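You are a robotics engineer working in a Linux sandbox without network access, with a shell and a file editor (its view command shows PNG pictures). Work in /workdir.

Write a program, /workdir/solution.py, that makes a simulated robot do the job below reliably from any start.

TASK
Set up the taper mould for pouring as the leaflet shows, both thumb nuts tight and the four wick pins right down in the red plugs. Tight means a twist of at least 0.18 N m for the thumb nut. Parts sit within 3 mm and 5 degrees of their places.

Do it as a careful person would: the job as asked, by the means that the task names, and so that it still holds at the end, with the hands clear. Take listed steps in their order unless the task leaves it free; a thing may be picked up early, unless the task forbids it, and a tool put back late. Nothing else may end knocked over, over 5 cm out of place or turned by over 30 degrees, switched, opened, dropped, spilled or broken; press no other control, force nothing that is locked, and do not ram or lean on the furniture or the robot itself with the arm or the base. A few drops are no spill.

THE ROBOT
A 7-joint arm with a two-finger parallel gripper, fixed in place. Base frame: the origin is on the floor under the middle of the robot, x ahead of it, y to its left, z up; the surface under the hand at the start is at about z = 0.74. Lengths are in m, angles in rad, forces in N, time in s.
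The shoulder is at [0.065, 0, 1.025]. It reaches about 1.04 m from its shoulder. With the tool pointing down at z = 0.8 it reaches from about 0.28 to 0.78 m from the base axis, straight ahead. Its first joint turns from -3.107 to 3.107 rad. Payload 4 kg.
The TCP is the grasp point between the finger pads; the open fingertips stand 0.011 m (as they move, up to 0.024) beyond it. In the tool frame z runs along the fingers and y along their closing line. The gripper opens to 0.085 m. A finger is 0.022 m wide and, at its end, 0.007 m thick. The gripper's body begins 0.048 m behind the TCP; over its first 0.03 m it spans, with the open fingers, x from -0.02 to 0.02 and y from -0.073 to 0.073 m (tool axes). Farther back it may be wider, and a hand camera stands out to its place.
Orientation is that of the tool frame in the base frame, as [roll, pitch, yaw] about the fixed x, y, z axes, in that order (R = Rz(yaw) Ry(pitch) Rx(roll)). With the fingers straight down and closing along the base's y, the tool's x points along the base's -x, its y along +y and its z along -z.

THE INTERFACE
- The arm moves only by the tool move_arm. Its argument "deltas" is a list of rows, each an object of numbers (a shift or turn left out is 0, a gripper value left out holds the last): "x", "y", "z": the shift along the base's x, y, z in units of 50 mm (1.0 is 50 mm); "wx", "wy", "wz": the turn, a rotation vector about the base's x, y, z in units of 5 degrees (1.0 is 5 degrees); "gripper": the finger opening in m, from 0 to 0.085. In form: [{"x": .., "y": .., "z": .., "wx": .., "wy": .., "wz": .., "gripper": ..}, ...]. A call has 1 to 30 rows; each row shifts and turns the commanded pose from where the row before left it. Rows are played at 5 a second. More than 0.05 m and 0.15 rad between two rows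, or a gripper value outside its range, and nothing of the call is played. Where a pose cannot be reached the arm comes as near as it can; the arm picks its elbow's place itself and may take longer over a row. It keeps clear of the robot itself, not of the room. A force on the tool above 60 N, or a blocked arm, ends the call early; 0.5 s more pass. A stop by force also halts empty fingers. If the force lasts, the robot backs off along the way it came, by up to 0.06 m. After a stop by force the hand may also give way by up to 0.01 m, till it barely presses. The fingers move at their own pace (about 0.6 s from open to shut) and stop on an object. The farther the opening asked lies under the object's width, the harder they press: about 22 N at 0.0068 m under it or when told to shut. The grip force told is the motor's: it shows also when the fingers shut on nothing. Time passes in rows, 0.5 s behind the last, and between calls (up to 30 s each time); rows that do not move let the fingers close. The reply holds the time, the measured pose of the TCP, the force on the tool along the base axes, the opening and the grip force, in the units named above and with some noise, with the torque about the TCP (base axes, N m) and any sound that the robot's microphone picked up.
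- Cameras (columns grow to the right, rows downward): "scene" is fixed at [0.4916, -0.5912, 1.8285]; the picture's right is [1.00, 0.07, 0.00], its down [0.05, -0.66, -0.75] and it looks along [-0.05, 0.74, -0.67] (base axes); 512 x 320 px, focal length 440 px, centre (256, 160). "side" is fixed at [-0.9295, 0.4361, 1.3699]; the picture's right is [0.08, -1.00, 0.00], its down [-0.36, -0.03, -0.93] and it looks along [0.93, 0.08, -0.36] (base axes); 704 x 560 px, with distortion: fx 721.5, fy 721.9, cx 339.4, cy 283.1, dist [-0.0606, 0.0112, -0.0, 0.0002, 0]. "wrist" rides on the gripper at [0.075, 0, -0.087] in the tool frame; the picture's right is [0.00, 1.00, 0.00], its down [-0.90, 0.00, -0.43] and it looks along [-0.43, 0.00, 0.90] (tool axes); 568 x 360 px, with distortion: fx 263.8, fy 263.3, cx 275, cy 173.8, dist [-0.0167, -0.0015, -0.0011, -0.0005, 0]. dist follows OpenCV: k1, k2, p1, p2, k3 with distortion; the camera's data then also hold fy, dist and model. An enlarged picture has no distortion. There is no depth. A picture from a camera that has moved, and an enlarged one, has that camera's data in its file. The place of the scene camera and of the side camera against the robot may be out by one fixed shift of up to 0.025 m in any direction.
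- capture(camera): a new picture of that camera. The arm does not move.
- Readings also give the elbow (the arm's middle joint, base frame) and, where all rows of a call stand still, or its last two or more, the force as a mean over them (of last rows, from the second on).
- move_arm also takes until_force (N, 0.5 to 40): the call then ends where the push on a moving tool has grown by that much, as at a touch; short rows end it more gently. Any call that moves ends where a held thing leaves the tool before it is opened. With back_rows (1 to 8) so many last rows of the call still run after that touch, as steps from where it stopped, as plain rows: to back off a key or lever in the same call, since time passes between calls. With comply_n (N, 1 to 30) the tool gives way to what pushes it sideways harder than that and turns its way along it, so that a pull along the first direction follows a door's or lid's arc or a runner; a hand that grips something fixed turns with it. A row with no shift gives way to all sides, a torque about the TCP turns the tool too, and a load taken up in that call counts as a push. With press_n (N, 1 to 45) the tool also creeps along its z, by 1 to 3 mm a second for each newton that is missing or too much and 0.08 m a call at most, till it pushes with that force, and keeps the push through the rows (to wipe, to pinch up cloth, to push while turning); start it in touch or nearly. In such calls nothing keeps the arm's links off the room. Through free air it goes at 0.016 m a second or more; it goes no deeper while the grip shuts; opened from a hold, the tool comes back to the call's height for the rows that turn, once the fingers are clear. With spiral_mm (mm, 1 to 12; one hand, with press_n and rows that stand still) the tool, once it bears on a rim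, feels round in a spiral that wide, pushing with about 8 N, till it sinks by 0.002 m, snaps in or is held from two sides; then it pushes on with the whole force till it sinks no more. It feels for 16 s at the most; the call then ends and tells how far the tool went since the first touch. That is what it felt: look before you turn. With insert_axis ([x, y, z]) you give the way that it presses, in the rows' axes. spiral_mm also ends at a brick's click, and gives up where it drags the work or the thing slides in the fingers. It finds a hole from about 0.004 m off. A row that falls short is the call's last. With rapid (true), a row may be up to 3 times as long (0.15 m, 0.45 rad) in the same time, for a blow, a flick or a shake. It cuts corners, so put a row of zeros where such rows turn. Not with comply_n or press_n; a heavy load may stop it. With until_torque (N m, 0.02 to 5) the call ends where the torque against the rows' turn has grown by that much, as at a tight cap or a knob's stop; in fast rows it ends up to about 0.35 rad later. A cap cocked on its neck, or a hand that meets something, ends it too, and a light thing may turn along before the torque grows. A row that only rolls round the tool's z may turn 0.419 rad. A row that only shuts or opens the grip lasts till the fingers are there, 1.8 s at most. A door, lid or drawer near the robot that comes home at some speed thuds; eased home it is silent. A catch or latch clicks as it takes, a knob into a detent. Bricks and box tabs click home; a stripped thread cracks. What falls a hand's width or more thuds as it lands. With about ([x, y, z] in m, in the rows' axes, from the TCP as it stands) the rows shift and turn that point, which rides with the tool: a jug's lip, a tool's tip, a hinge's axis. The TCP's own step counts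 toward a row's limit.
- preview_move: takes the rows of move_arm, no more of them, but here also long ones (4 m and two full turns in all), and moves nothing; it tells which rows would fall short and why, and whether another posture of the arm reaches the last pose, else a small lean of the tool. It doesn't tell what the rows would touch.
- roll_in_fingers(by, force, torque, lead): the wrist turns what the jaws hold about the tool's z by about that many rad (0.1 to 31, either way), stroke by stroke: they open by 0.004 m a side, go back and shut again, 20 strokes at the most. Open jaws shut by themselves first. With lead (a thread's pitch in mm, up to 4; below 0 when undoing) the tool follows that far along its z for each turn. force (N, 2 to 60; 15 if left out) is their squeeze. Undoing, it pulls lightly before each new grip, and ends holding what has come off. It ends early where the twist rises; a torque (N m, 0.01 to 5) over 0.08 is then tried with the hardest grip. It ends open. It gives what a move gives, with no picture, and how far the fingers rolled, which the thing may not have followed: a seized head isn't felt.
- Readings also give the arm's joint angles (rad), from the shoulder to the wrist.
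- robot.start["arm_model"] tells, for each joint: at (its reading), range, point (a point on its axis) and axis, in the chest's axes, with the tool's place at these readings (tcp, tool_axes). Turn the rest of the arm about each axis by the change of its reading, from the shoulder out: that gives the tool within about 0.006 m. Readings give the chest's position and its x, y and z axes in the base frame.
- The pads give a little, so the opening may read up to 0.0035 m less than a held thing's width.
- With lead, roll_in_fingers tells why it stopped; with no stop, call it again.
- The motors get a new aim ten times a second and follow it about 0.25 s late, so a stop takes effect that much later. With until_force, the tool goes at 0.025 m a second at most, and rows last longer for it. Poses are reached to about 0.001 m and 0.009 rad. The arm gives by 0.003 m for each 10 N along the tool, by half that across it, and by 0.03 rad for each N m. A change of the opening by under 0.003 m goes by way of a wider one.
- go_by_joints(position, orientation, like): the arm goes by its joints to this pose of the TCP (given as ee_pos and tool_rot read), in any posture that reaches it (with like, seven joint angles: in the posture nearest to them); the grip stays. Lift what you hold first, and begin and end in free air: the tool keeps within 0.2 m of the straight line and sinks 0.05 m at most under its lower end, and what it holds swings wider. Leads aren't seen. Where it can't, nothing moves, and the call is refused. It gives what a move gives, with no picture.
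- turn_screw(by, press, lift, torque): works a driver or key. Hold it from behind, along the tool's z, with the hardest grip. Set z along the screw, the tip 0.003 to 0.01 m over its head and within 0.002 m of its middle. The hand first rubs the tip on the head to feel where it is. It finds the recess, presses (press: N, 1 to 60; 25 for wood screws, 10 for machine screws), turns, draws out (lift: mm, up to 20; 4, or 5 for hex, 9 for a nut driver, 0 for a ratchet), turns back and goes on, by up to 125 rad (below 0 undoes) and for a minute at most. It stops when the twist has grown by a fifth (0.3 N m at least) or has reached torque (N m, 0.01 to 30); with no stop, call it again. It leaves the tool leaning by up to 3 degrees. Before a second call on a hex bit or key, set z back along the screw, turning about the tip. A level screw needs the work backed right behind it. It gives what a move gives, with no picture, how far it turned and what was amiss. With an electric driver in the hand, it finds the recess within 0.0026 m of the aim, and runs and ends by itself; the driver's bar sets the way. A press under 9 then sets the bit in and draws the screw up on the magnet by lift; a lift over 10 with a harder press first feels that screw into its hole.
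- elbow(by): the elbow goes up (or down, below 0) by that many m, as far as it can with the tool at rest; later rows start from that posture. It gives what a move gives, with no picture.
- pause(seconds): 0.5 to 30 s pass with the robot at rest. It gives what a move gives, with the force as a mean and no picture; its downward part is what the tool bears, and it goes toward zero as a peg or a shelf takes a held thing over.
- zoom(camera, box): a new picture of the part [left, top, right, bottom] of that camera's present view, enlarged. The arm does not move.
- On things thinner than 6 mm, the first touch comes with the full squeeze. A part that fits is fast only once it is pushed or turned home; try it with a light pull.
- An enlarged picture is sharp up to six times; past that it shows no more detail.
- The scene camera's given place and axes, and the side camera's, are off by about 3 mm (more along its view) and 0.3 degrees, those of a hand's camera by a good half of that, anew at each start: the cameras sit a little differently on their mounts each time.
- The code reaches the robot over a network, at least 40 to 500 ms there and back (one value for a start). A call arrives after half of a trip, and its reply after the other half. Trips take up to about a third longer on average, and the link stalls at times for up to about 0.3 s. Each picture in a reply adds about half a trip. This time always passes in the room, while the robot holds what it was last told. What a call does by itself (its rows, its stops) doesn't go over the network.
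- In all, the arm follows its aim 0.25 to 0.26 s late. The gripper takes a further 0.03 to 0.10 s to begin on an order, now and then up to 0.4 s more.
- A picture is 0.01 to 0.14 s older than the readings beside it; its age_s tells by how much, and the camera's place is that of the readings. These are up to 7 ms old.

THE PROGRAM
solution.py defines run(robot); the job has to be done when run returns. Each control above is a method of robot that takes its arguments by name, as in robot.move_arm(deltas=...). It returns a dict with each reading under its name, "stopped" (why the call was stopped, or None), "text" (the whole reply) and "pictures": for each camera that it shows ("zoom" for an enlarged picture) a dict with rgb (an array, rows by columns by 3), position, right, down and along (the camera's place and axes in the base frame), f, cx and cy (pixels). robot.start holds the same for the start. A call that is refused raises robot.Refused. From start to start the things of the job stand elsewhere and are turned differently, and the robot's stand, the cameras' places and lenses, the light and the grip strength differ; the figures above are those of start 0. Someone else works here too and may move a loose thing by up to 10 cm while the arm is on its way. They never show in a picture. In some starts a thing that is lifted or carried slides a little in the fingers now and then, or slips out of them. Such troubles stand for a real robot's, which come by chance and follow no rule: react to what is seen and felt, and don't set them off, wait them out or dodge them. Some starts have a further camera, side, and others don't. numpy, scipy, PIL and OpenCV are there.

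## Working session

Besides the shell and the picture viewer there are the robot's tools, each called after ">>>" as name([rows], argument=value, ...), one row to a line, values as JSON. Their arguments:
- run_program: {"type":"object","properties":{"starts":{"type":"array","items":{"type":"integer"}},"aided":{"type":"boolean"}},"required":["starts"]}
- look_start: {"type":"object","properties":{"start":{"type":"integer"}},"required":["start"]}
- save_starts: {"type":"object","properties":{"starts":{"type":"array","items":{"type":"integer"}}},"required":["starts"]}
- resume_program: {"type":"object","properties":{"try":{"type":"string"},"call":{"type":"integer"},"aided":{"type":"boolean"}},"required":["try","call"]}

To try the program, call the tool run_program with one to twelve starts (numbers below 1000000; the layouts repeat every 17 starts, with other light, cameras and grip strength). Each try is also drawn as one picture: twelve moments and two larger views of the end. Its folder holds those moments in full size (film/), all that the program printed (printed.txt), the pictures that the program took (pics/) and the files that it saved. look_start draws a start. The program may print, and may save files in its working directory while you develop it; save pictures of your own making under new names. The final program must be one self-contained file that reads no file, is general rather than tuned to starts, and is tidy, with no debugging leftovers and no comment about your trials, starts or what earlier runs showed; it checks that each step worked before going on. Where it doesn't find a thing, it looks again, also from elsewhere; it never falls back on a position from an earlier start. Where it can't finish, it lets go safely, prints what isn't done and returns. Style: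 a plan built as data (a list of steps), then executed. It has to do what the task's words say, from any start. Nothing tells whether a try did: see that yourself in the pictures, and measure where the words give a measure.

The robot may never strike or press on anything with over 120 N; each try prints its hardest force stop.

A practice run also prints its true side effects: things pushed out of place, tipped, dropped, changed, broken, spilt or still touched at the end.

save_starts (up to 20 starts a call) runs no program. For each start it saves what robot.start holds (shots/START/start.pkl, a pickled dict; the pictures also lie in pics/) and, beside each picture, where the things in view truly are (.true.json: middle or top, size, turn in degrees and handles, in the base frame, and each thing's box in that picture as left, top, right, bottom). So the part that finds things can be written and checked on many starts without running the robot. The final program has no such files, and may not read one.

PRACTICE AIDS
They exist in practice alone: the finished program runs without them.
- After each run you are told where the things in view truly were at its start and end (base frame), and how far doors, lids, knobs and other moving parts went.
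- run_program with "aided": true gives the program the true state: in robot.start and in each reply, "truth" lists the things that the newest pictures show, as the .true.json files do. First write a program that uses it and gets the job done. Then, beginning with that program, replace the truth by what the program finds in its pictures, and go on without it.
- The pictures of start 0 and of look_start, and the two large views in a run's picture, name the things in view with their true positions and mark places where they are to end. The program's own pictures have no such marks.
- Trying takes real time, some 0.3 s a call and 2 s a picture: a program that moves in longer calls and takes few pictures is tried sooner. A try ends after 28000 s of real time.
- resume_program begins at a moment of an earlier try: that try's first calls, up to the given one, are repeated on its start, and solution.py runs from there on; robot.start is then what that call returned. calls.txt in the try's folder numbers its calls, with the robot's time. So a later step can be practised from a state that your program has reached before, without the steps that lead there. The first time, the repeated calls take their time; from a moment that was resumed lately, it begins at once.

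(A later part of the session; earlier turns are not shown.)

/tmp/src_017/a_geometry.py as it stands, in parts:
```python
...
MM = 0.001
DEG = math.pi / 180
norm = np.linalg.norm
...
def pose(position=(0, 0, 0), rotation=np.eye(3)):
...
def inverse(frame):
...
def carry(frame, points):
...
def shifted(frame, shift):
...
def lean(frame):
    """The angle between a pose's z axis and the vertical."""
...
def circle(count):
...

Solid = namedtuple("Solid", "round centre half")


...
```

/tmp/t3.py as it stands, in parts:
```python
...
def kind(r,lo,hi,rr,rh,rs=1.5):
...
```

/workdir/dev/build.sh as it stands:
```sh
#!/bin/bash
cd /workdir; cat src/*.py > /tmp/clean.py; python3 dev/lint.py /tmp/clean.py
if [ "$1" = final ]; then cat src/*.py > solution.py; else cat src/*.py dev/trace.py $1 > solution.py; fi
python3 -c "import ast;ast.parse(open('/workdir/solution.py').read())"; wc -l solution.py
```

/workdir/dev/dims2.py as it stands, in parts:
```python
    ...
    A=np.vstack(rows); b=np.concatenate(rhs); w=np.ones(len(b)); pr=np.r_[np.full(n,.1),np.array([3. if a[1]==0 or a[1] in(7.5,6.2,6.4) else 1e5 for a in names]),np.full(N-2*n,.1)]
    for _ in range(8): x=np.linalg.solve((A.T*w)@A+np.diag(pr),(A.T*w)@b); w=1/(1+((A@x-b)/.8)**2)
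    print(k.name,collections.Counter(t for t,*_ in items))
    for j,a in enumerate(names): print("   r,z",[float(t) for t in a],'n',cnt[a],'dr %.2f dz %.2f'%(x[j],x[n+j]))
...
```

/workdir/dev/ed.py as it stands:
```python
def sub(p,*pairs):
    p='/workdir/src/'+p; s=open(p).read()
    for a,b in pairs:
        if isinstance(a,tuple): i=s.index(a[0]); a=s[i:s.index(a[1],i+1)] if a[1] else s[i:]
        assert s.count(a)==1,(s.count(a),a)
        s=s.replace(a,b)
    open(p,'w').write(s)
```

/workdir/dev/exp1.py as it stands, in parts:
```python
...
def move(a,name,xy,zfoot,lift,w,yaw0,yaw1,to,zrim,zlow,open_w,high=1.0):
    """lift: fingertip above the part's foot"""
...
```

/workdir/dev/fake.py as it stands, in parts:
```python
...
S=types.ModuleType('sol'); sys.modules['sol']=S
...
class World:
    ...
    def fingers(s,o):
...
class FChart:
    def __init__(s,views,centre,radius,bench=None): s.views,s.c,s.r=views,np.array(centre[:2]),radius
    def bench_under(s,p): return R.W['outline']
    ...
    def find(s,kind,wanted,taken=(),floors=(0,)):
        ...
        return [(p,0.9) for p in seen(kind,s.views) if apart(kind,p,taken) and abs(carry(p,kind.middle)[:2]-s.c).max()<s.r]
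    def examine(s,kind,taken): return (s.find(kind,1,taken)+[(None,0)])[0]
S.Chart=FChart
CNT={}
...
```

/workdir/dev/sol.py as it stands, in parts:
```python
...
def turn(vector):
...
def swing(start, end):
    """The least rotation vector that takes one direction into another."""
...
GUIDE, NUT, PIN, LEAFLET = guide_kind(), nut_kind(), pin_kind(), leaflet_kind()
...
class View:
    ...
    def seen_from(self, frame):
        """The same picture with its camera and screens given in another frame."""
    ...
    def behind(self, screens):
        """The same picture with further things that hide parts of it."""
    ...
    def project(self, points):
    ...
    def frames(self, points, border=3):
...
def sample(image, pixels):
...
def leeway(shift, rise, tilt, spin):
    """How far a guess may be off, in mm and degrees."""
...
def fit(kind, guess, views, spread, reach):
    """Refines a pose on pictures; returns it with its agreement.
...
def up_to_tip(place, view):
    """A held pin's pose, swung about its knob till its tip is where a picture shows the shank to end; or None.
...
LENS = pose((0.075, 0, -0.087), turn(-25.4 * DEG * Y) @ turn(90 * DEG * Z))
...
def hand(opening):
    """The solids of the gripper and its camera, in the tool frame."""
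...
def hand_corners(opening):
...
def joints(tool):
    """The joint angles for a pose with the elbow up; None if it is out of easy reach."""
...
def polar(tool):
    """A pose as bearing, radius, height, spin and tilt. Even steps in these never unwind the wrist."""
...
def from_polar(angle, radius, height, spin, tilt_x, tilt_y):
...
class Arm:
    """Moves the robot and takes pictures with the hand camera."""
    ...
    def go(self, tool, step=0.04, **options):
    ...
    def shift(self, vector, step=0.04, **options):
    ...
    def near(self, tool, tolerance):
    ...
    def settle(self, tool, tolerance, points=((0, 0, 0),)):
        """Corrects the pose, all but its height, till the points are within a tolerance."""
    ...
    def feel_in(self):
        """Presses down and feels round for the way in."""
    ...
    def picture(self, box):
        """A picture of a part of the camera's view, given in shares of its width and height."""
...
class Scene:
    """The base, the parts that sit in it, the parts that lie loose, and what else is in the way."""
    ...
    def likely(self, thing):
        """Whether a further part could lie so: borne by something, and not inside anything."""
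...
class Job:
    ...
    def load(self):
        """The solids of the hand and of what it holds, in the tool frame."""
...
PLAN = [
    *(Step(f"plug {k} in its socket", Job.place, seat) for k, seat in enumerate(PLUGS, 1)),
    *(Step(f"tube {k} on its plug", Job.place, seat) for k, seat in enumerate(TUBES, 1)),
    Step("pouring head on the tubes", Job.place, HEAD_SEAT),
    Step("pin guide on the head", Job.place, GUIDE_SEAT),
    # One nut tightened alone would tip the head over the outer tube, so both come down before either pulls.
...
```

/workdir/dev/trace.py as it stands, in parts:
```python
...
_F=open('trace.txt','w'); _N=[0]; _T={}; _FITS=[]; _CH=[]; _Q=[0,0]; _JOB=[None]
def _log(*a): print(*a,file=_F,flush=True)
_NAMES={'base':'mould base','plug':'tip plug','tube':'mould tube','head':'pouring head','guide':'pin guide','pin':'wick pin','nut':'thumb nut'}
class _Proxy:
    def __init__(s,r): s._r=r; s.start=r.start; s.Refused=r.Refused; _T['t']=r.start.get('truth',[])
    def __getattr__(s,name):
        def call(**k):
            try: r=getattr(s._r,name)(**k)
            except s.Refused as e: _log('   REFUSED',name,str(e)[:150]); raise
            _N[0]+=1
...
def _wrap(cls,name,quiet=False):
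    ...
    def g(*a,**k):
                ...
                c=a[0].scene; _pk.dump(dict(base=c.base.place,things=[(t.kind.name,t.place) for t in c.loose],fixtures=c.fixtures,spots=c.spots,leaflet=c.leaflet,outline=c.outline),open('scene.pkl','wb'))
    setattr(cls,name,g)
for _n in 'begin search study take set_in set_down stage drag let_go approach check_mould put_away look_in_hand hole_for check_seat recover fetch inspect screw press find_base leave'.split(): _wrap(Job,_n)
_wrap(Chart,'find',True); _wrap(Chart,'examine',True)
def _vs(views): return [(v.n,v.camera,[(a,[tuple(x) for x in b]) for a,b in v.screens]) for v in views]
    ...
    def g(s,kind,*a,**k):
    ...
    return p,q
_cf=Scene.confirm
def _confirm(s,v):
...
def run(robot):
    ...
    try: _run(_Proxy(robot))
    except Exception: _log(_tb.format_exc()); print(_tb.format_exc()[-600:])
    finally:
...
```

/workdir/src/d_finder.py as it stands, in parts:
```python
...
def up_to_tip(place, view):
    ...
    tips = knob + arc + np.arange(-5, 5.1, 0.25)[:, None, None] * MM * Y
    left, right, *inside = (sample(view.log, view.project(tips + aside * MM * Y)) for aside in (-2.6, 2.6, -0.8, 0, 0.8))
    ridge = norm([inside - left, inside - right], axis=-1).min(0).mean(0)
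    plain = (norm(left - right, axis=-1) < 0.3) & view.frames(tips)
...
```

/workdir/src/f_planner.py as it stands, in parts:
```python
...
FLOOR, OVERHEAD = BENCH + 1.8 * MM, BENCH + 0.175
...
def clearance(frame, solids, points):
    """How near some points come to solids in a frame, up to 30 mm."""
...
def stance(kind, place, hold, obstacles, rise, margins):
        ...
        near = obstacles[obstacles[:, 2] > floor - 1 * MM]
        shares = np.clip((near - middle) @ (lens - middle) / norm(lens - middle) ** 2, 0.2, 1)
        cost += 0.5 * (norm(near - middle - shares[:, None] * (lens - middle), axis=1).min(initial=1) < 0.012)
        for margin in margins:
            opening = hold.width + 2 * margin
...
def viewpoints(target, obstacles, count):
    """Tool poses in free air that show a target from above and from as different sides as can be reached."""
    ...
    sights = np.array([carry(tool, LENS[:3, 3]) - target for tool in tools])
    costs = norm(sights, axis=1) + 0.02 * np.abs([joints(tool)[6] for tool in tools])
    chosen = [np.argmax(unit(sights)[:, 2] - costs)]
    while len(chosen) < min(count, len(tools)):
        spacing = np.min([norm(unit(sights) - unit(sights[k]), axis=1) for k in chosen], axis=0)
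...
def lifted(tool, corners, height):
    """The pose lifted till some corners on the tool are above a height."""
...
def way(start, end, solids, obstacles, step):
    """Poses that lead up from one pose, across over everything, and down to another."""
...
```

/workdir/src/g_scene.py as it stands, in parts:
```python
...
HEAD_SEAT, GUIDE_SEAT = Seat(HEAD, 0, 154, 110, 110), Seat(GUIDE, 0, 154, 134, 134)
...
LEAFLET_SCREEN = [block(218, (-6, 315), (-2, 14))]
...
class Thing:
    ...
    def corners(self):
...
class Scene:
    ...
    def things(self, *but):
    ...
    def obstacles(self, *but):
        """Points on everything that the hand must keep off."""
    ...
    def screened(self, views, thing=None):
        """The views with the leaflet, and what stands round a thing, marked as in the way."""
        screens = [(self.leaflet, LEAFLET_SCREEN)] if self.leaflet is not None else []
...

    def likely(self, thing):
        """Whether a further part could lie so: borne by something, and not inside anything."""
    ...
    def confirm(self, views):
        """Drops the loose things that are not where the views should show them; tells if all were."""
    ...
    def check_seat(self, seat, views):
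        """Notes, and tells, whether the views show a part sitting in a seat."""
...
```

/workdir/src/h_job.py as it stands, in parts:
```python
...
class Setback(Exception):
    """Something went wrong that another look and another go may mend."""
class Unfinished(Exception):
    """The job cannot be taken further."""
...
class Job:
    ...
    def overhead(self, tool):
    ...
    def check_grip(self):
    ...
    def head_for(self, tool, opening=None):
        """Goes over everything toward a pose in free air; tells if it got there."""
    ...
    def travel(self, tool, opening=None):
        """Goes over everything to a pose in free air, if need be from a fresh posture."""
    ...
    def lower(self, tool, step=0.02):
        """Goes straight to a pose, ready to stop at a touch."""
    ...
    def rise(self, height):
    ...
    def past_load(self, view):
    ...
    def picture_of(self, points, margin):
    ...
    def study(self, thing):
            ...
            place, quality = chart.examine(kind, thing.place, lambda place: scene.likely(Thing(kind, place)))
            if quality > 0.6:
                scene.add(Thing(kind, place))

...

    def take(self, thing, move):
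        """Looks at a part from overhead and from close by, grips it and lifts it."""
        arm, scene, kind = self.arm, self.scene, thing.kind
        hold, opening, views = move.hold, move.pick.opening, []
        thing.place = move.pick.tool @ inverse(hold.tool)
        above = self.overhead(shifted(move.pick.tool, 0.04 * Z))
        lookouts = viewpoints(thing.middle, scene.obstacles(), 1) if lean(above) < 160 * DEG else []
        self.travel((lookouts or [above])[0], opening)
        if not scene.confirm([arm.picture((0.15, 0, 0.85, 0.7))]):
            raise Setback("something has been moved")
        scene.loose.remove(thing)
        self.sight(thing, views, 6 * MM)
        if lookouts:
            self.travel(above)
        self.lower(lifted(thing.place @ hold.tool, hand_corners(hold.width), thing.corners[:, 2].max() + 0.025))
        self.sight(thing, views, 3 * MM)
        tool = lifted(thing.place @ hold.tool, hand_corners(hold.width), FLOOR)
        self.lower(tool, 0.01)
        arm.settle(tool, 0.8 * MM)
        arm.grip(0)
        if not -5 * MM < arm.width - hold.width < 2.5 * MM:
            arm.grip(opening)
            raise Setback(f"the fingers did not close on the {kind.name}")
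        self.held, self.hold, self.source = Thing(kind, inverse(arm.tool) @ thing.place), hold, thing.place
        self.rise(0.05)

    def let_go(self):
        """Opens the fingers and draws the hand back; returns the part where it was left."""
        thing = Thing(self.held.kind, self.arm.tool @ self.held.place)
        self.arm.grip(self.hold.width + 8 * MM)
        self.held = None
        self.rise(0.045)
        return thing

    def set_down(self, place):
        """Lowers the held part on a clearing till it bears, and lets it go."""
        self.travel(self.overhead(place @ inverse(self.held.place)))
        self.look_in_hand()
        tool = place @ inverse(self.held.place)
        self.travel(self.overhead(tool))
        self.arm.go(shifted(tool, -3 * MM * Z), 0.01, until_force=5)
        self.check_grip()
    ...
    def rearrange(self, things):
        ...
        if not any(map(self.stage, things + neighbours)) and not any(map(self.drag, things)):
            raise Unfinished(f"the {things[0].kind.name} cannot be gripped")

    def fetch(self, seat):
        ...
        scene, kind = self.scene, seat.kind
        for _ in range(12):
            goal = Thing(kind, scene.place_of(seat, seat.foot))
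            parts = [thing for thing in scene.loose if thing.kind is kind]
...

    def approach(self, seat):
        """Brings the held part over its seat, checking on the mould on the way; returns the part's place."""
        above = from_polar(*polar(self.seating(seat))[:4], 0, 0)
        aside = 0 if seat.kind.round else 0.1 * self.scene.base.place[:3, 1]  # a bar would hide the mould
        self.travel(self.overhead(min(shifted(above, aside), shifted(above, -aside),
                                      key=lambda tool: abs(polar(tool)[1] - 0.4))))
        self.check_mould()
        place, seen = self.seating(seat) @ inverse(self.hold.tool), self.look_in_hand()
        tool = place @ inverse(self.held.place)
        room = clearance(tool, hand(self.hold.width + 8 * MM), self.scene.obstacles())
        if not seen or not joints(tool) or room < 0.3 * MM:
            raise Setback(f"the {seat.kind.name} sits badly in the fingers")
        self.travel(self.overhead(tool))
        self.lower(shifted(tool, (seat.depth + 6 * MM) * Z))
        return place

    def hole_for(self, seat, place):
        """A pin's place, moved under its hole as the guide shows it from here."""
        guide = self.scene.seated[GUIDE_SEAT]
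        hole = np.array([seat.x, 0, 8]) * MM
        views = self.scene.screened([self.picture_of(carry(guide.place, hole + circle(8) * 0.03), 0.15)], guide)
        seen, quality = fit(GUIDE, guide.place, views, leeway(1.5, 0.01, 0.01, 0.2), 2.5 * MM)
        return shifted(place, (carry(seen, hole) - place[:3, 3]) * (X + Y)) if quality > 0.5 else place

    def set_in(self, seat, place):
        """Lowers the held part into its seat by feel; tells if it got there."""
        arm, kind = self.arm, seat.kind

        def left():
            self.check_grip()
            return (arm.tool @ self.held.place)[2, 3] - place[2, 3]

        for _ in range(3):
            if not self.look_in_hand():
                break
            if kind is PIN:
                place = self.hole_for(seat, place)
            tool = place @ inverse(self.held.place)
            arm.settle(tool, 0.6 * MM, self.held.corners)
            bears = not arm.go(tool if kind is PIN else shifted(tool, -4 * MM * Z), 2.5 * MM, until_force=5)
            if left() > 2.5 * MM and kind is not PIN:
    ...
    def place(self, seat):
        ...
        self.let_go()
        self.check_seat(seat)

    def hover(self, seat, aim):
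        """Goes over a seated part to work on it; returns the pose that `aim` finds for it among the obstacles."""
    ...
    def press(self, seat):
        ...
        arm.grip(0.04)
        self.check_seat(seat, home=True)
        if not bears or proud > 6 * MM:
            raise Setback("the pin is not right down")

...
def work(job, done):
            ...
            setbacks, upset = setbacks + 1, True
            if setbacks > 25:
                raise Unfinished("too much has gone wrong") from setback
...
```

View /tmp/show.png

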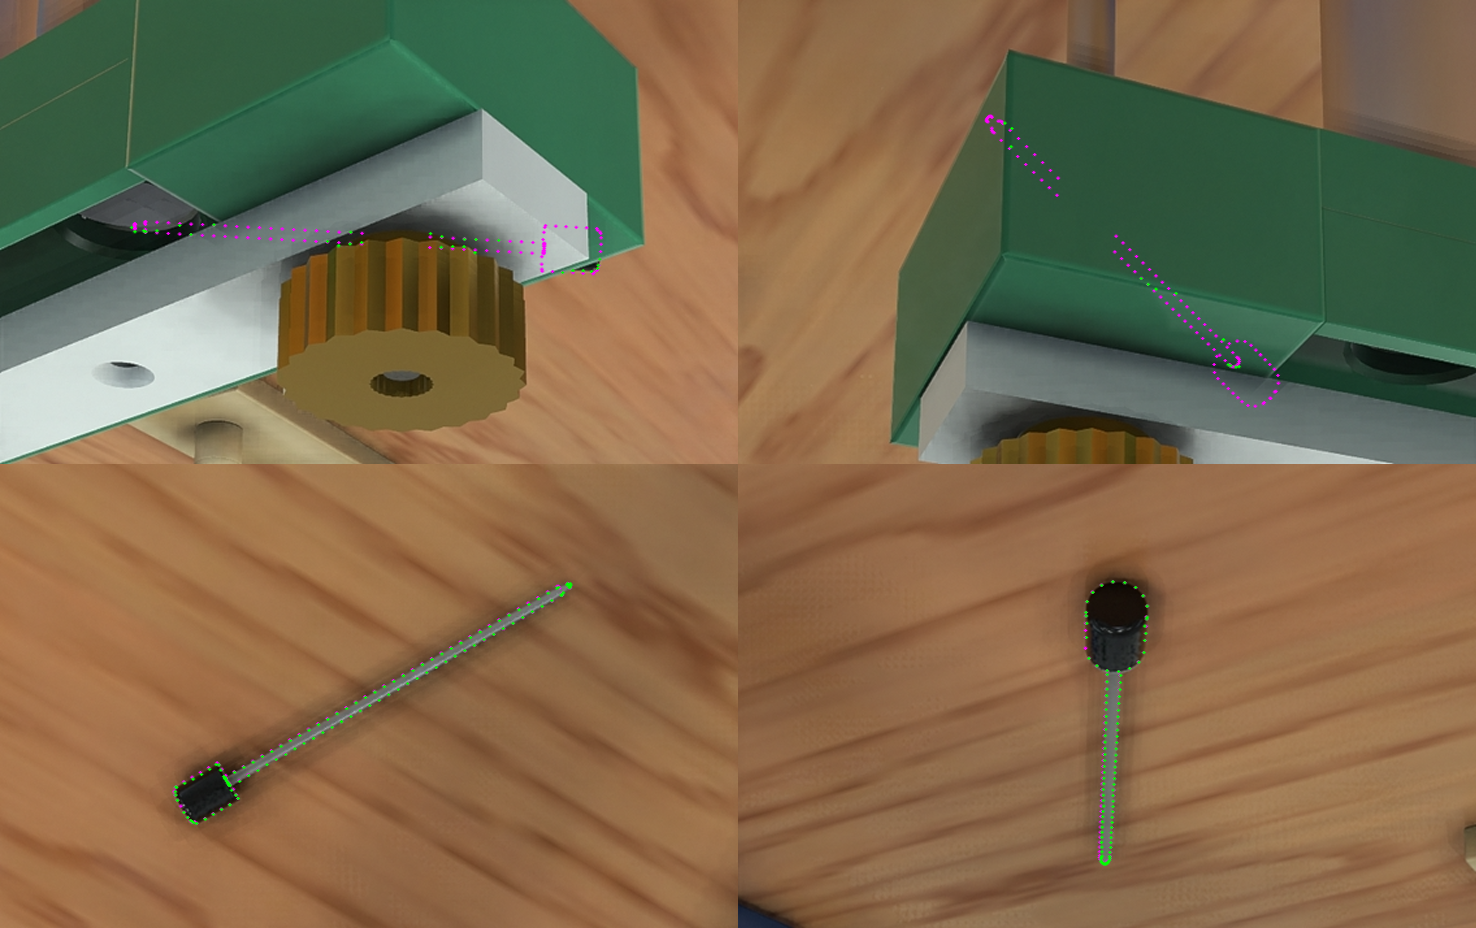

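```bash
cd /workdir/dev && python3 - <<'E'
from ed import sub
sub('a_geometry.py',
('''Solid = namedtuple("Solid", "round centre half")
''','''def off_line(points, start, end, begin=0.0):
    """How near some points come to the straight line between two others, from a share of its length on."""
    shares = np.clip((points - start) @ (end - start) / norm(end - start) ** 2, begin, 1)
    return norm(points - start - shares[:, None] * (end - start), axis=1).min(initial=1)


Solid = namedtuple("Solid", "round centre half")
'''))
sub('f_planner.py',
(('        shares = np.clip((near - middle)','        for margin in margins'),
'''        cost += 0.5 * (off_line(near, middle, lens, 0.2) < 0.012)
'''),
('''    costs = norm(sights, axis=1) + 0.02 * np.abs([joints(tool)[6] for tool in tools])
''','''    costs = norm(sights, axis=1) + 0.02 * np.abs([joints(tool)[6] for tool in tools])
    costs += [off_line(obstacles, target, target + sight, 0.1) < 0.012 for sight in sights]
'''))
sub('g_scene.py',
(('        """The views with the leaflet, and what stands round','    def likely'),
'''        """The views with the leaflet, and whatever may hide a thing, marked as in the way."""
        if self.leaflet is not None:
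            views = [view.behind([(self.leaflet, LEAFLET_SCREEN)]) for view in views]
        if thing is None:
            return views
        reach = norm(thing.corners - thing.middle, axis=1).max() + 0.04
        return [view.behind([(other.place, other.kind.solids) for other in self.things(thing)
                             if off_line(other.skin, thing.middle, view.eye) < reach]) for view in views]

'''))
sub('h_job.py',
('            if quality > 0.6:\n                scene.add','            if quality > 0.64:\n                scene.add'),
(('    def take(self, thing, move):','    def let_go'),
'''    def take(self, thing, move):
        """Checks from overhead that a part is still there, grips it and lifts it. A grip that fails is shunned."""
        scene = self.scene
        thing.place = move.pick.tool @ inverse(move.hold.tool)
        above = self.overhead(shifted(move.pick.tool, 0.04 * Z))
        lookouts = viewpoints(thing.middle, scene.obstacles(thing), 1) if lean(above) < 160 * DEG else []
        self.head_for((lookouts or [above])[0], move.pick.opening)
        if not scene.confirm([self.arm.picture((0.15, 0, 0.85, 0.7))]):
            raise Setback("something has been moved")
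        scene.loose.remove(thing)
        try:
            self.grip(thing, move, above)
        except Setback:
            scene.shunned.append(carry(move.pick.tool, [(0.09, 0, -0.1)]))
            raise
        self.rise(0.05)

    def grip(self, thing, move, above):
        """Locates a part from overhead and from close by, and shuts the fingers on it."""
        arm, hold, views = self.arm, move.hold, []
        self.sight(thing, views, 6 * MM)
        if not arm.near(above, 6 * MM):
            self.travel(above)
        self.lower(lifted(thing.place @ hold.tool, hand_corners(hold.width), thing.corners[:, 2].max() + 0.025))
        self.sight(thing, views, 3 * MM)
        tool = lifted(thing.place @ hold.tool, hand_corners(hold.width), FLOOR)
        self.lower(tool, 0.01)
        arm.settle(tool, 0.8 * MM)
        arm.grip(0)
        if not -5 * MM < arm.width - hold.width < 2.5 * MM:
            arm.grip(move.pick.opening)
            raise Setback(f"the fingers did not close on the {thing.kind.name}")
        self.held, self.hold, self.source = Thing(thing.kind, inverse(arm.tool) @ thing.place), hold, thing.place

'''),
('''        self.look_in_hand()
        tool = place @ inverse(self.held.place)
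        self.travel(self.overhead(tool))
        self.arm.go(''','''        if self.held.kind is not PIN:
            self.look_in_hand()
        tool = place @ inverse(self.held.place)
        self.travel(self.overhead(tool))
        self.arm.go('''),
('''            raise Unfinished(f"the {things[0].kind.name} cannot be gripped")
''','''            if not scene.shunned:
                raise Unfinished(f"the {things[0].kind.name} cannot be gripped")
            scene.shunned.clear()
'''),
('        for _ in range(12):\n            goal','        for _ in range(8):\n            goal'),
(('    def approach(self, seat):','    def hover(self'),
'''    def approach(self, seat):
        """Brings the held part near its seat and checks on the mould; returns the place that the part is to take."""
        above = from_polar(*polar(self.seating(seat))[:4], 0, 0)
        aside = 0 if seat.kind.round else 0.1 * self.scene.base.place[:3, 1]  # a bar would hide the mould
        self.travel(self.overhead(min(shifted(above, aside), shifted(above, -aside),
                                      key=lambda tool: abs(polar(tool)[1] - 0.4))))
        self.check_mould()
        return self.seating(seat) @ inverse(self.hold.tool)

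    def tool_for(self, place):
        """The tool pose that has the held part at a place, as it now sits in the fingers."""
        tool = place @ inverse(self.held.place)
        if not joints(tool) or clearance(tool, hand(self.hold.width + 8 * MM), self.scene.obstacles()) < -1 * MM:
            raise Setback(f"the {self.held.kind.name} sits badly in the fingers")
        return tool

    def height_over(self, place):
        self.check_grip()
        return (self.arm.tool @ self.held.place)[2, 3] - place[2, 3]

    def set_in(self, seat, place):
        """Lowers the held part into its seat by feel; tells if it got there."""
        arm, clear = self.arm, seat.depth + 6 * MM
        if not self.look_in_hand():
            raise Setback(f"the {seat.kind.name} is not to be seen in the fingers")
        self.travel(self.overhead(self.tool_for(place)))
        self.lower(shifted(self.tool_for(place), clear * Z))
        for _ in range(3):
            if not self.look_in_hand():
                break
            tool = self.tool_for(place)
            arm.settle(tool, 0.6 * MM, self.held.corners)
            bears = not arm.go(shifted(tool, -4 * MM * Z), 2.5 * MM, until_force=5)
            if self.height_over(place) > 2.5 * MM:
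                arm.feel_in()
            if self.height_over(place) < 2.5 * MM and bears:
                return True
            arm.shift((clear - self.height_over(place)) * Z, 0.01, until_force=20)
        return False

    def aim_pin(self, seat, place):
        """Measures the held pin's tip against the plain top of the guide; returns its place under the hole, or None."""
        arm, held, guide = self.arm, self.held, self.scene.seated[GUIDE_SEAT]
        hole, plain = np.array([(seat.x, 0, 8), (math.copysign(46, seat.x), 0, 8)]) * MM
        backdrop = carry(guide.place, plain)
        for _ in range(4):
            sight = place[:3, :3] @ carry(inverse(held.place), LENS[:3, 3])
            self.lower(pose(backdrop + sight / sight[2] * 0.013, place[:3, :3]) @ inverse(held.place))
            view = arm.picture_of(backdrop + 0.04 * circle(8), 0.1)
            before, seen = held.place, up_to_tip(held.place, view.seen_from(arm.tool))
            if seen is None:
                break
            held.place = seen
            if norm(seen[:3, 3] - before[:3, 3]) < 1.5 * MM:
                views = self.scene.screened([self.past_load(view)], guide)
                top, quality = fit(GUIDE, guide.place, views, leeway(1.5, 0.01, 0.01, 0.2), 2.5 * MM)
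                return shifted(place, (carry(top if quality > 0.5 else guide.place, hole) - place[:3, 3]) * (X + Y))
        return None

    def thread(self, seat, place):
        """Lowers the held pin through its hole in the guide and far down its tube; tells if it got there."""
        arm, held = self.arm, self.held
        self.travel(self.overhead(shifted(self.tool_for(place), seat.depth * Z)))
        for _ in range(3):
            place = self.aim_pin(seat, place)
            if place is None:
                break
            tool = self.tool_for(place)
            self.lower(shifted(tool, (seat.depth + 8 * MM) * Z), 0.01)
            arm.settle(tool, 0.6 * MM, held.corners)
            arm.go(tool, 3 * MM, until_force=5)
            left = self.height_over(place)
            if left < 0.03:
                return True
            # A pin that meets the guide early has slid out of the fingers by that much.
            held.place = shifted(held.place, -max(0, left - seat.depth - 1 * MM) * held.place[:3, 2])
            arm.shift((seat.depth + 0.018 - self.height_over(place)) * Z, 0.01, until_force=20)
        return False

    # The steps

    def place(self, seat):
        """Fetches a part and sets it in its seat."""
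        if seat in self.scene.seated:
            return
        self.fetch(seat)
        put_in = self.thread if seat.kind is PIN else self.set_in
        if not any(put_in(seat, self.approach(seat)) for _ in range(2)):
            raise Setback(f"the {seat.kind.name} does not go in")
        self.let_go()
        self.check_seat(seat)
        self.scene.shunned.clear()

'''),
('''        self.check_seat(seat, home=True)
        if not bears or proud > 6 * MM:
''','''        self.check_seat(seat)
        if not bears or proud > 2.5 * MM:
'''),
('setbacks > 25','setbacks > 18'))
E
grep -n "proud\|#.*move.*until_force': 15" /workdir/runs/017_start113/trace.txt | head; grep -h -A3 "until_force': 15" /workdir/runs/017_start1{13,14,05,03}/trace.txt | grep "until_force': 15" | head -20
```

```text
666:   #518 t1470 move[13] {'until_force': 15} p [ 200.0  489.0  921.4] F [ 0.8  0.2  0.3] w0.4 j3 -0.3 j7 -0.2 stopped in row 13: the force on the tool changed by as much as was asked; the commanded pose now lies on the r
694:   #537 t1515 move[13] {'until_force': 15} p [ 200.4  490.1  921.4] F [-0.7 -0.9  1.1] w0.2 j3 -1.1 j7 -0.6 stopped in row 13: the force on the tool changed by as much as was asked; the commanded pose now lies on the r
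759:   #587 t1585 move[13] {'until_force': 15} p [ 234.4  520.4  921.2] F [ 1.1  0.9  1.4] w0.0 j3 -1.0 j7 -0.4 stopped in row 13: the force on the tool changed by as much as was asked; the commanded pose now lies on the r
804:   #621 t1644 move[13] {'until_force': 15} p [ 168.2  456.8  921.1] F [-0.4 -0.5  1.3] w0.0 j3 -0.2 j7 -0.1 stopped in row 12: the force on the tool changed by as much as was asked; the commanded pose now lies on the r
1018:   #777 t1964 move[13] {'until_force': 15} p [ 265.9  552.2  921.1] F [-0.9 -1.1  0.9] w0.0 j3 -0.6 j7 -0.2 stopped in row 13: the force on the tool changed by as much as was asked; the commanded pose now lies on the r
   #518 t1470 move[13] {'until_force': 15} p [ 200.0  489.0  921.4] F [ 0.8  0.2  0.3] w0.4 j3 -0.3 j7 -0.2 stopped in row 13: the force on the tool changed by as much as was asked; the commanded pose now lies on the r
   #537 t1515 move[13] {'until_force': 15} p [ 200.4  490.1  921.4] F [-0.7 -0.9  1.1] w0.2 j3 -1.1 j7 -0.6 stopped in row 13: the force on the tool changed by as much as was asked; the commanded pose now lies on the r
   #587 t1585 move[13] {'until_force': 15} p [ 234.4  520.4  921.2] F [ 1.1  0.9  1.4] w0.0 j3 -1.0 j7 -0.4 stopped in row 13: the force on the tool changed by as much as was asked; the commanded pose now lies on the r
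   #621 t1644 move[13] {'until_force': 15} p [ 168.2  456.8  921.1] F [-0.4 -0.5  1.3] w0.0 j3 -0.2 j7 -0.1 stopped in row 12: the force on the tool changed by as much as was asked; the commanded pose now lies on the r
   #777 t1964 move[13] {'until_force': 15} p [ 265.9  552.2  921.1] F [-0.9 -1.1  0.9] w0.0 j3 -0.6 j7 -0.2 stopped in row 13: the force on the tool changed by as much as was asked; the commanded pose now lies on the r
   #554 t1671 move[13] {'until_force': 15} p [ 511.9   79.2  921.4] F [ 0.8  0.4 -0.3] w0.0 j3 -0.5 j7 -0.2 stopped in row 12: the force on the tool changed by as much as was asked; the commanded pose now lies on the r
   #653 t1868 move[13] {'until_force': 15} p [ 511.4  125.0  921.3] F [ 0.2  0.7  0.5] w0.0 j3 -0.1 j7 -0.1 stopped in row 12: the force on the tool changed by as much as was asked; the commanded pose now lies on the r
   #1033 t3040 move[13] {'until_force': 15} p [ 511.4   33.1  921.6] F [ 0.1  0.3  0.4] w0.0 j3 -0.7 j7 -0.4 stopped in row 12: the force on the tool changed by as much as was asked; the commanded pose now lies on the r
   #1170 t3494 move[12] {'until_force': 15} p [ 567.6   16.8  906.9] F [ 0.3 -0.9 -0.4] w0.1 j3 -0.4 j7 1.8 
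   #703 t2013 move[13] {'until_force': 15} p [ 404.0   22.3  921.5] F [-1.1  0.3  0.5] w0.0 j3 -0.0 j7 -0.1 stopped in row 11: the force on the tool changed by as much as was asked; the commanded pose now lies on the r
   #839 t2428 move[13] {'until_force': 15} p [ 449.6   27.9  921.2] F [-0.4 -0.1  1.3] w0.1 j3 -0.3 j7 -0.2 stopped in row 12: the force on the tool changed by as much as was asked; the commanded pose now lies on the r
   #984 t2857 move[13] {'until_force': 15} p [ 357.9   16.0  921.4] F [-0.1  0.0  0.2] w0.0 j3 -0.9 j7 -0.3 stopped in row 11: the force on the tool changed by as much as was asked; the commanded pose now lies on the r
   #1342 t3998 move[11] {'until_force': 15} p [373.6 -40.0 906.1] F [-0.1 -0.3 -0.6] w0.1 j3 -0.6 j7 1.0 
```

```bash
cd /workdir; for d in runs/017_*; do echo $d $(grep -h "^calls" $d/printed.txt) $(grep -c zoom $d/calls.txt) $(tail -1 $d/calls.txt); done; ls runs | tail -30
```

```text
runs/017_start103 calls 1624 real 7326 cpu 592 661 1624 4245.6 s move_arm
runs/017_start104 calls 668 real 4481 cpu 272 244 668 2130.7 s move_arm
runs/017_start105 calls 1355 real 7451 cpu 892 573 1355 4066.3 s move_arm
runs/017_start106 calls 1491 real 8102 cpu 856 662 1491 4585.2 s move_arm
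runs/017_start107 calls 838 real 4067 cpu 825 411 838 2404.9 s move_arm
runs/017_start111 calls 847 real 4684 cpu 317 296 847 2271.8 s move_arm
runs/017_start113 calls 791 real 4267 cpu 192 267 791 2003.5 s move_arm
runs/017_start114 calls 1528 real 8684 cpu 1178 690 1528 4620.6 s move_arm
runs/017_start115 calls 708 real 4107 cpu 243 256 708 1890.7 s move_arm
runs/017_start116 calls 1277 real 4605 cpu 337 551 1277 3535.3 s move_arm
runs/017_start117 calls 2764 real 11910 cpu 2250 1465 2764 8196.3 s move_arm
runs/017_start118 calls 1322 real 7644 cpu 987 551 1322 3921.7 s move_arm
012_start54
012_start55
012_start56
012_start57
012_start58
012_start59
013_start51
013_start55
013_start56
013_start66
014_start57
014_start61
015_start57
016_start57
016_start61
016_start68
016_start69
017_start103
017_start104
017_start105
017_start106
017_start107
017_start111
017_start113
017_start114
017_start115
017_start116
017_start117
017_start118
018_start0
```

```bash
cd /workdir/dev && python3 - <<'E'
import re,pickle,shutil,glob,os
s=open('fake.py').read()
s=s.replace("def __init__(s,views,centre,radius,bench=None):","def __init__(s,views,centre,radius,bench=None,quorum=0):")
s=s.replace("    def examine(s,kind,taken): return (s.find(kind,1,taken)+[(None,0)])[0]\n",
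"""    def examine(s,kind,guess,likely):
        c=[x for x in s.find(kind,1) if likely(x[0])]
        return min(c,key=lambda x:norm(carry(x[0],kind.middle)-carry(guess,kind.middle))) if c and len(s.views)>1 else (None,0)
def ftip(place,view):
    if R.held is None: return None
    assert view.frames(place[None,:3,3]).all()
    return pose(R.rel[:3,3],turn(swing(place[:3,2],R.rel[:3,2]))@place[:3,:3])
S.up_to_tip=ftip
""")
open('fake.py','w').write(s)
for d in glob.glob('/workdir/runs/017_start*'):
    l=int(d.split('start')[1])%17
    if not os.path.exists(f'w{l}.pkl') and os.path.exists(d+'/scene.pkl'): shutil.copy(d+'/scene.pkl',f'w{l}.pkl')
for f in sorted(glob.glob('w*.pkl')): W=pickle.load(open(f,'rb')); print(f,len(W['things']),W['leaflet'] is not None)
s=open('trace.py').read()
s=s.replace("'begin search study take set_in set_down stage drag let_go approach check_mould put_away look_in_hand hole_for check_seat recover fetch inspect screw press find_base leave'.split(): _wrap(Job,_n)",
"'begin search study take set_in set_down stage drag let_go approach check_mould put_away look_in_hand aim_pin thread check_seat recover fetch inspect screw press find_base leave place look_over'.split(): _wrap(Job,_n)\nPLAN[:]=[s._replace(action=getattr(Job,s.action.__name__)) for s in PLAN]")
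s=s.replace("    setattr(cls,name,g)\nfor _n","    g.__name__=name; setattr(cls,name,g)\nfor _n")
s=s.replace("        def call(**k):\n","        def call(**k):\n            if _tm.time()-_T0>_CAP[0]: raise TimeoutError('real time cap')\n")
s=s.replace("def _log(*a)","_T0=_tm.time(); _CAP=[5400]\ndef _log(*a)",1)
s=s.replace("_cf=Scene.confirm","""_ut=up_to_tip
def up_to_tip(place,view):
    p=_ut(place,view); _log('     tip pic',view.n,None if p is None else (p[:3,3]-place[:3,3])*1e3,'at',place[:3,3]*1e3,'i%d'%len(_FITS))
    _FITS.append(('pin',place,place if p is None else p,None,None,_vs([view]))); return p
_cf=Scene.confirm""")
s=s.replace("except Exception: _log(_tb.format_exc()); print(_tb.format_exc()[-600:])","except TimeoutError: print('TIME CAP')\n    except Exception: _log(_tb.format_exc()); print(_tb.format_exc()[-600:])")
open('trace.py','w').write(s)
E
cd /workdir; dev/build.sh; cd dev; (timeout 550 python3 fake.py 0,1,2,3,4,5,6 0 0 > /tmp/a.txt 2>&1 &  timeout 550 python3 fake.py 7,8,9,10,11,12,13,14,15,16 0 0 > /tmp/b.txt 2>&1; wait); cat /tmp/a.txt /tmp/b.txt | cut -c1-400
```

```text
w0.pkl 16 True
w1.pkl 16 True
w10.pkl 16 True
w11.pkl 16 True
w12.pkl 16 True
w13.pkl 16 True
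w14.pkl 16 True
w15.pkl 16 True
w16.pkl 16 True
w2.pkl 16 True
w3.pkl 16 True
w4.pkl 16 True
w5.pkl 16 True
w6.pkl 16 True
w7.pkl 16 True
w8.pkl 16 True
w9.pkl 16 True
unused local half_x in border
unused local half_y in border
unused local z in border
unused local height in silhouette
unused local angle in silhouette
unused local upright in model_edges
unused local free in model_edges
unused local place in misfits
unused local light in lambda
unused local light in lambda
unused local light in lambda
unused local light in lambda
unused local light in lambda
unused local warm in lambda
unused local yellow in lambda
unused local light in lambda
unused local height in resting
unused local about in resting
unused local degrees in resting
unused local at in resting
unused local usual in __init__
unused local wide in fixtures
unused local reach in find
unused local angle in untangle
unused local height in untangle
unused local count in twins
unused local target in viewpoints
unused local obstacles in viewpoints
unused local corners in way
unused local height in way
unused local radius in way
unused local but in things
unused local kind in middles
unused local reach in screened
unused local goal in strays
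unused local over_base in strays
unused local obstacles in views_of_mould
long line 596
2058 solution.py
L0 s0 OK sim 1141 calls 457 cpu 116 {'stage': 1} [] [] []
L1 s0 OK sim 1218 calls 489 cpu 118 {'stage': 3} [] [] []
L2 s0 OK sim 1167 calls 469 cpu 120 {'stage': 2} [] [] []
L3 s0 OK sim 1193 calls 476 cpu 110 {'stage': 2} [] [] []
L7 s0 OK sim 1107 calls 446 cpu 116 {'stage': 1} [] ['hit pin f=None held=tube'] []
L8 s0 OK sim 1145 calls 458 cpu 111 {'stage': 1} [] [] []
L9 s0 OK sim 1169 calls 470 cpu 120 {'stage': 2} [] [] []
L10 s0 OK sim 1122 calls 443 cpu 102 {} [] [] []
```

```bash
cd /workdir; grep -B3 "left the fingers" runs/01[4-7]_start*/trace.txt | cut -c1-260 | head -70; awk 'length>120{print FILENAME": "FNR}' src/*.py
```

```text
runs/017_start107/trace.txt-   #335 t925 move[6] {'until_force': 6} p [ 343.3  404.3  829.1] F [-0.1  0.6 -0.1] w43.7 j3 -0.6 j7 -0.9 
runs/017_start107/trace.txt-   #336 t926 move[2]  p [ 343.3  404.3  829.2] F [ 0.0 -0.2 -0.8] w26.0 j3 -0.6 j7 -0.9 
runs/017_start107/trace.txt-   #337 t929 move[5] {'until_force': 20} p [ 343.1  404.2  872.2] F [ 0.2  0.5  1.0] w0.0 j3 -0.6 j7 -0.9 stopped in row 4: the held thing left the tool; the commanded pose is now the measured one
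runs/017_start107/trace.txt:!! Setback the tube has left the fingers
--
runs/017_start116/trace.txt-   #130 t305 move[5] {'until_force': 20} p [  46.9  824.1  817.8] F [-0.7  0.0  0.5] w28.8 j3 -0.9 j7 2.0 
runs/017_start116/trace.txt-> set_down
runs/017_start116/trace.txt-   #131 t308 move[30]  p [  65.0  736.3  956.7] F [ 0.3 -0.1 -0.2] w0.1 j3 -1.0 j7 1.5 stopped in row 13: the held thing left the tool; the commanded pose is now the measured one heard: thud
runs/017_start116/trace.txt:!! Setback the plug has left the fingers
--
runs/017_start116/trace.txt-   #299 t733 move[5] {'until_force': 20} p [  99.0  593.9  880.1] F [ 0.3 -0.6 -0.7] w25.6 j3 -0.9 j7 -0.6 
runs/017_start116/trace.txt-> approach ('tube', 69)
runs/017_start116/trace.txt-   #300 t738 move[21]  p [  369.3   417.0  1003.0] F [-0.3  0.9 -0.4] w0.0 j3 -1.0 j7 -0.4 stopped in row 21: the held thing left the tool; the commanded pose is now the measured one heard: thud
runs/017_start116/trace.txt:!! Setback the tube has left the fingers
src/d_finder.py: 94
```

```bash
cd /workdir/dev && python3 - <<'E'
from ed import sub
sub('d_finder.py',('''    left, right, *inside = (sample(view.log, view.project(tips + aside * MM * Y)) for aside in (-2.6, 2.6, -0.8, 0, 0.8))
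''','''    left, right, *inside = (sample(view.log, view.project(tips + y * MM * Y)) for y in (-2.6, 2.6, -0.8, 0, 0.8))
'''))
E
cat > drop.py <<'E'

# ---- practice drops ----
import os as _os, random as _rd
_PLANS=eval(open('/workdir/dev/drops.txt').read()) if _os.path.exists('/workdir/dev/drops.txt') else [[]]
def _slot():
    for k in range(len(_PLANS)):
        try: _os.close(_os.open('/workdir/dev/slots/%d'%k,_os.O_CREAT|_os.O_EXCL)); return k
        except OSError: pass
    return _rd.randrange(len(_PLANS))
_DROP=[]; _PICKS={}; _ARMED=[0]
_fo=Arm.follow
def _follow(a,poses,opening=None,**o):
    j=_JOB[0]
    if _ARMED[0] and j.held is not None and not o and len(poses)>3:
        _ARMED[0]=0; n=_rd.randrange(1,len(poses)); _fo(a,poses[:n]); a.grip(a.width+0.02); a.grip(0)
        _log('** PRACTICE DROP',j.held.kind.name,a.tool[:3,3]*1e3); print('practice drop',j.held.kind.name); return False
    return _fo(a,poses,opening,**o)
Arm.follow=_follow
_tk=Job.take
def _take(j,t,m):
    _tk(j,t,m); n=t.kind.name; _PICKS[n]=_PICKS.get(n,0)+1
    if (n,_PICKS[n]) in _DROP: _ARMED[0]=1
Job.take=_take
_run2=run
def run(robot):
    k=_slot(); _DROP[:]=_PLANS[k]; print('slot',k,_DROP); _run2(robot)
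E
mkdir -p slots; rm -f slots/*; cat > drops.txt <<'E'
[[('pin',4)],[('pin',4)],[('pin',3)],[('pin',4)],[('plug',2)],[('plug',4)],[('tube',2)],[('tube',3)],[('nut',1)],[('nut',2)],[('guide',1)],[]]
E
cd /workdir; dev/build.sh dev/drop.py | grep -v "unused local"; cd dev; nohup nice -n 19 python3 fake.py 4,5,6,11,12,13,14,15,16 0 0 > /tmp/a.txt 2>&1 &
cd /workdir/dev; nohup nice -n 19 python3 fake.py 0,1,2,3,4,5,6,7,8,9,10,11,12,13,14,15,16 1,2 0.15 > /tmp/b.txt 2>&1 &
```

```text
2084 solution.py
```

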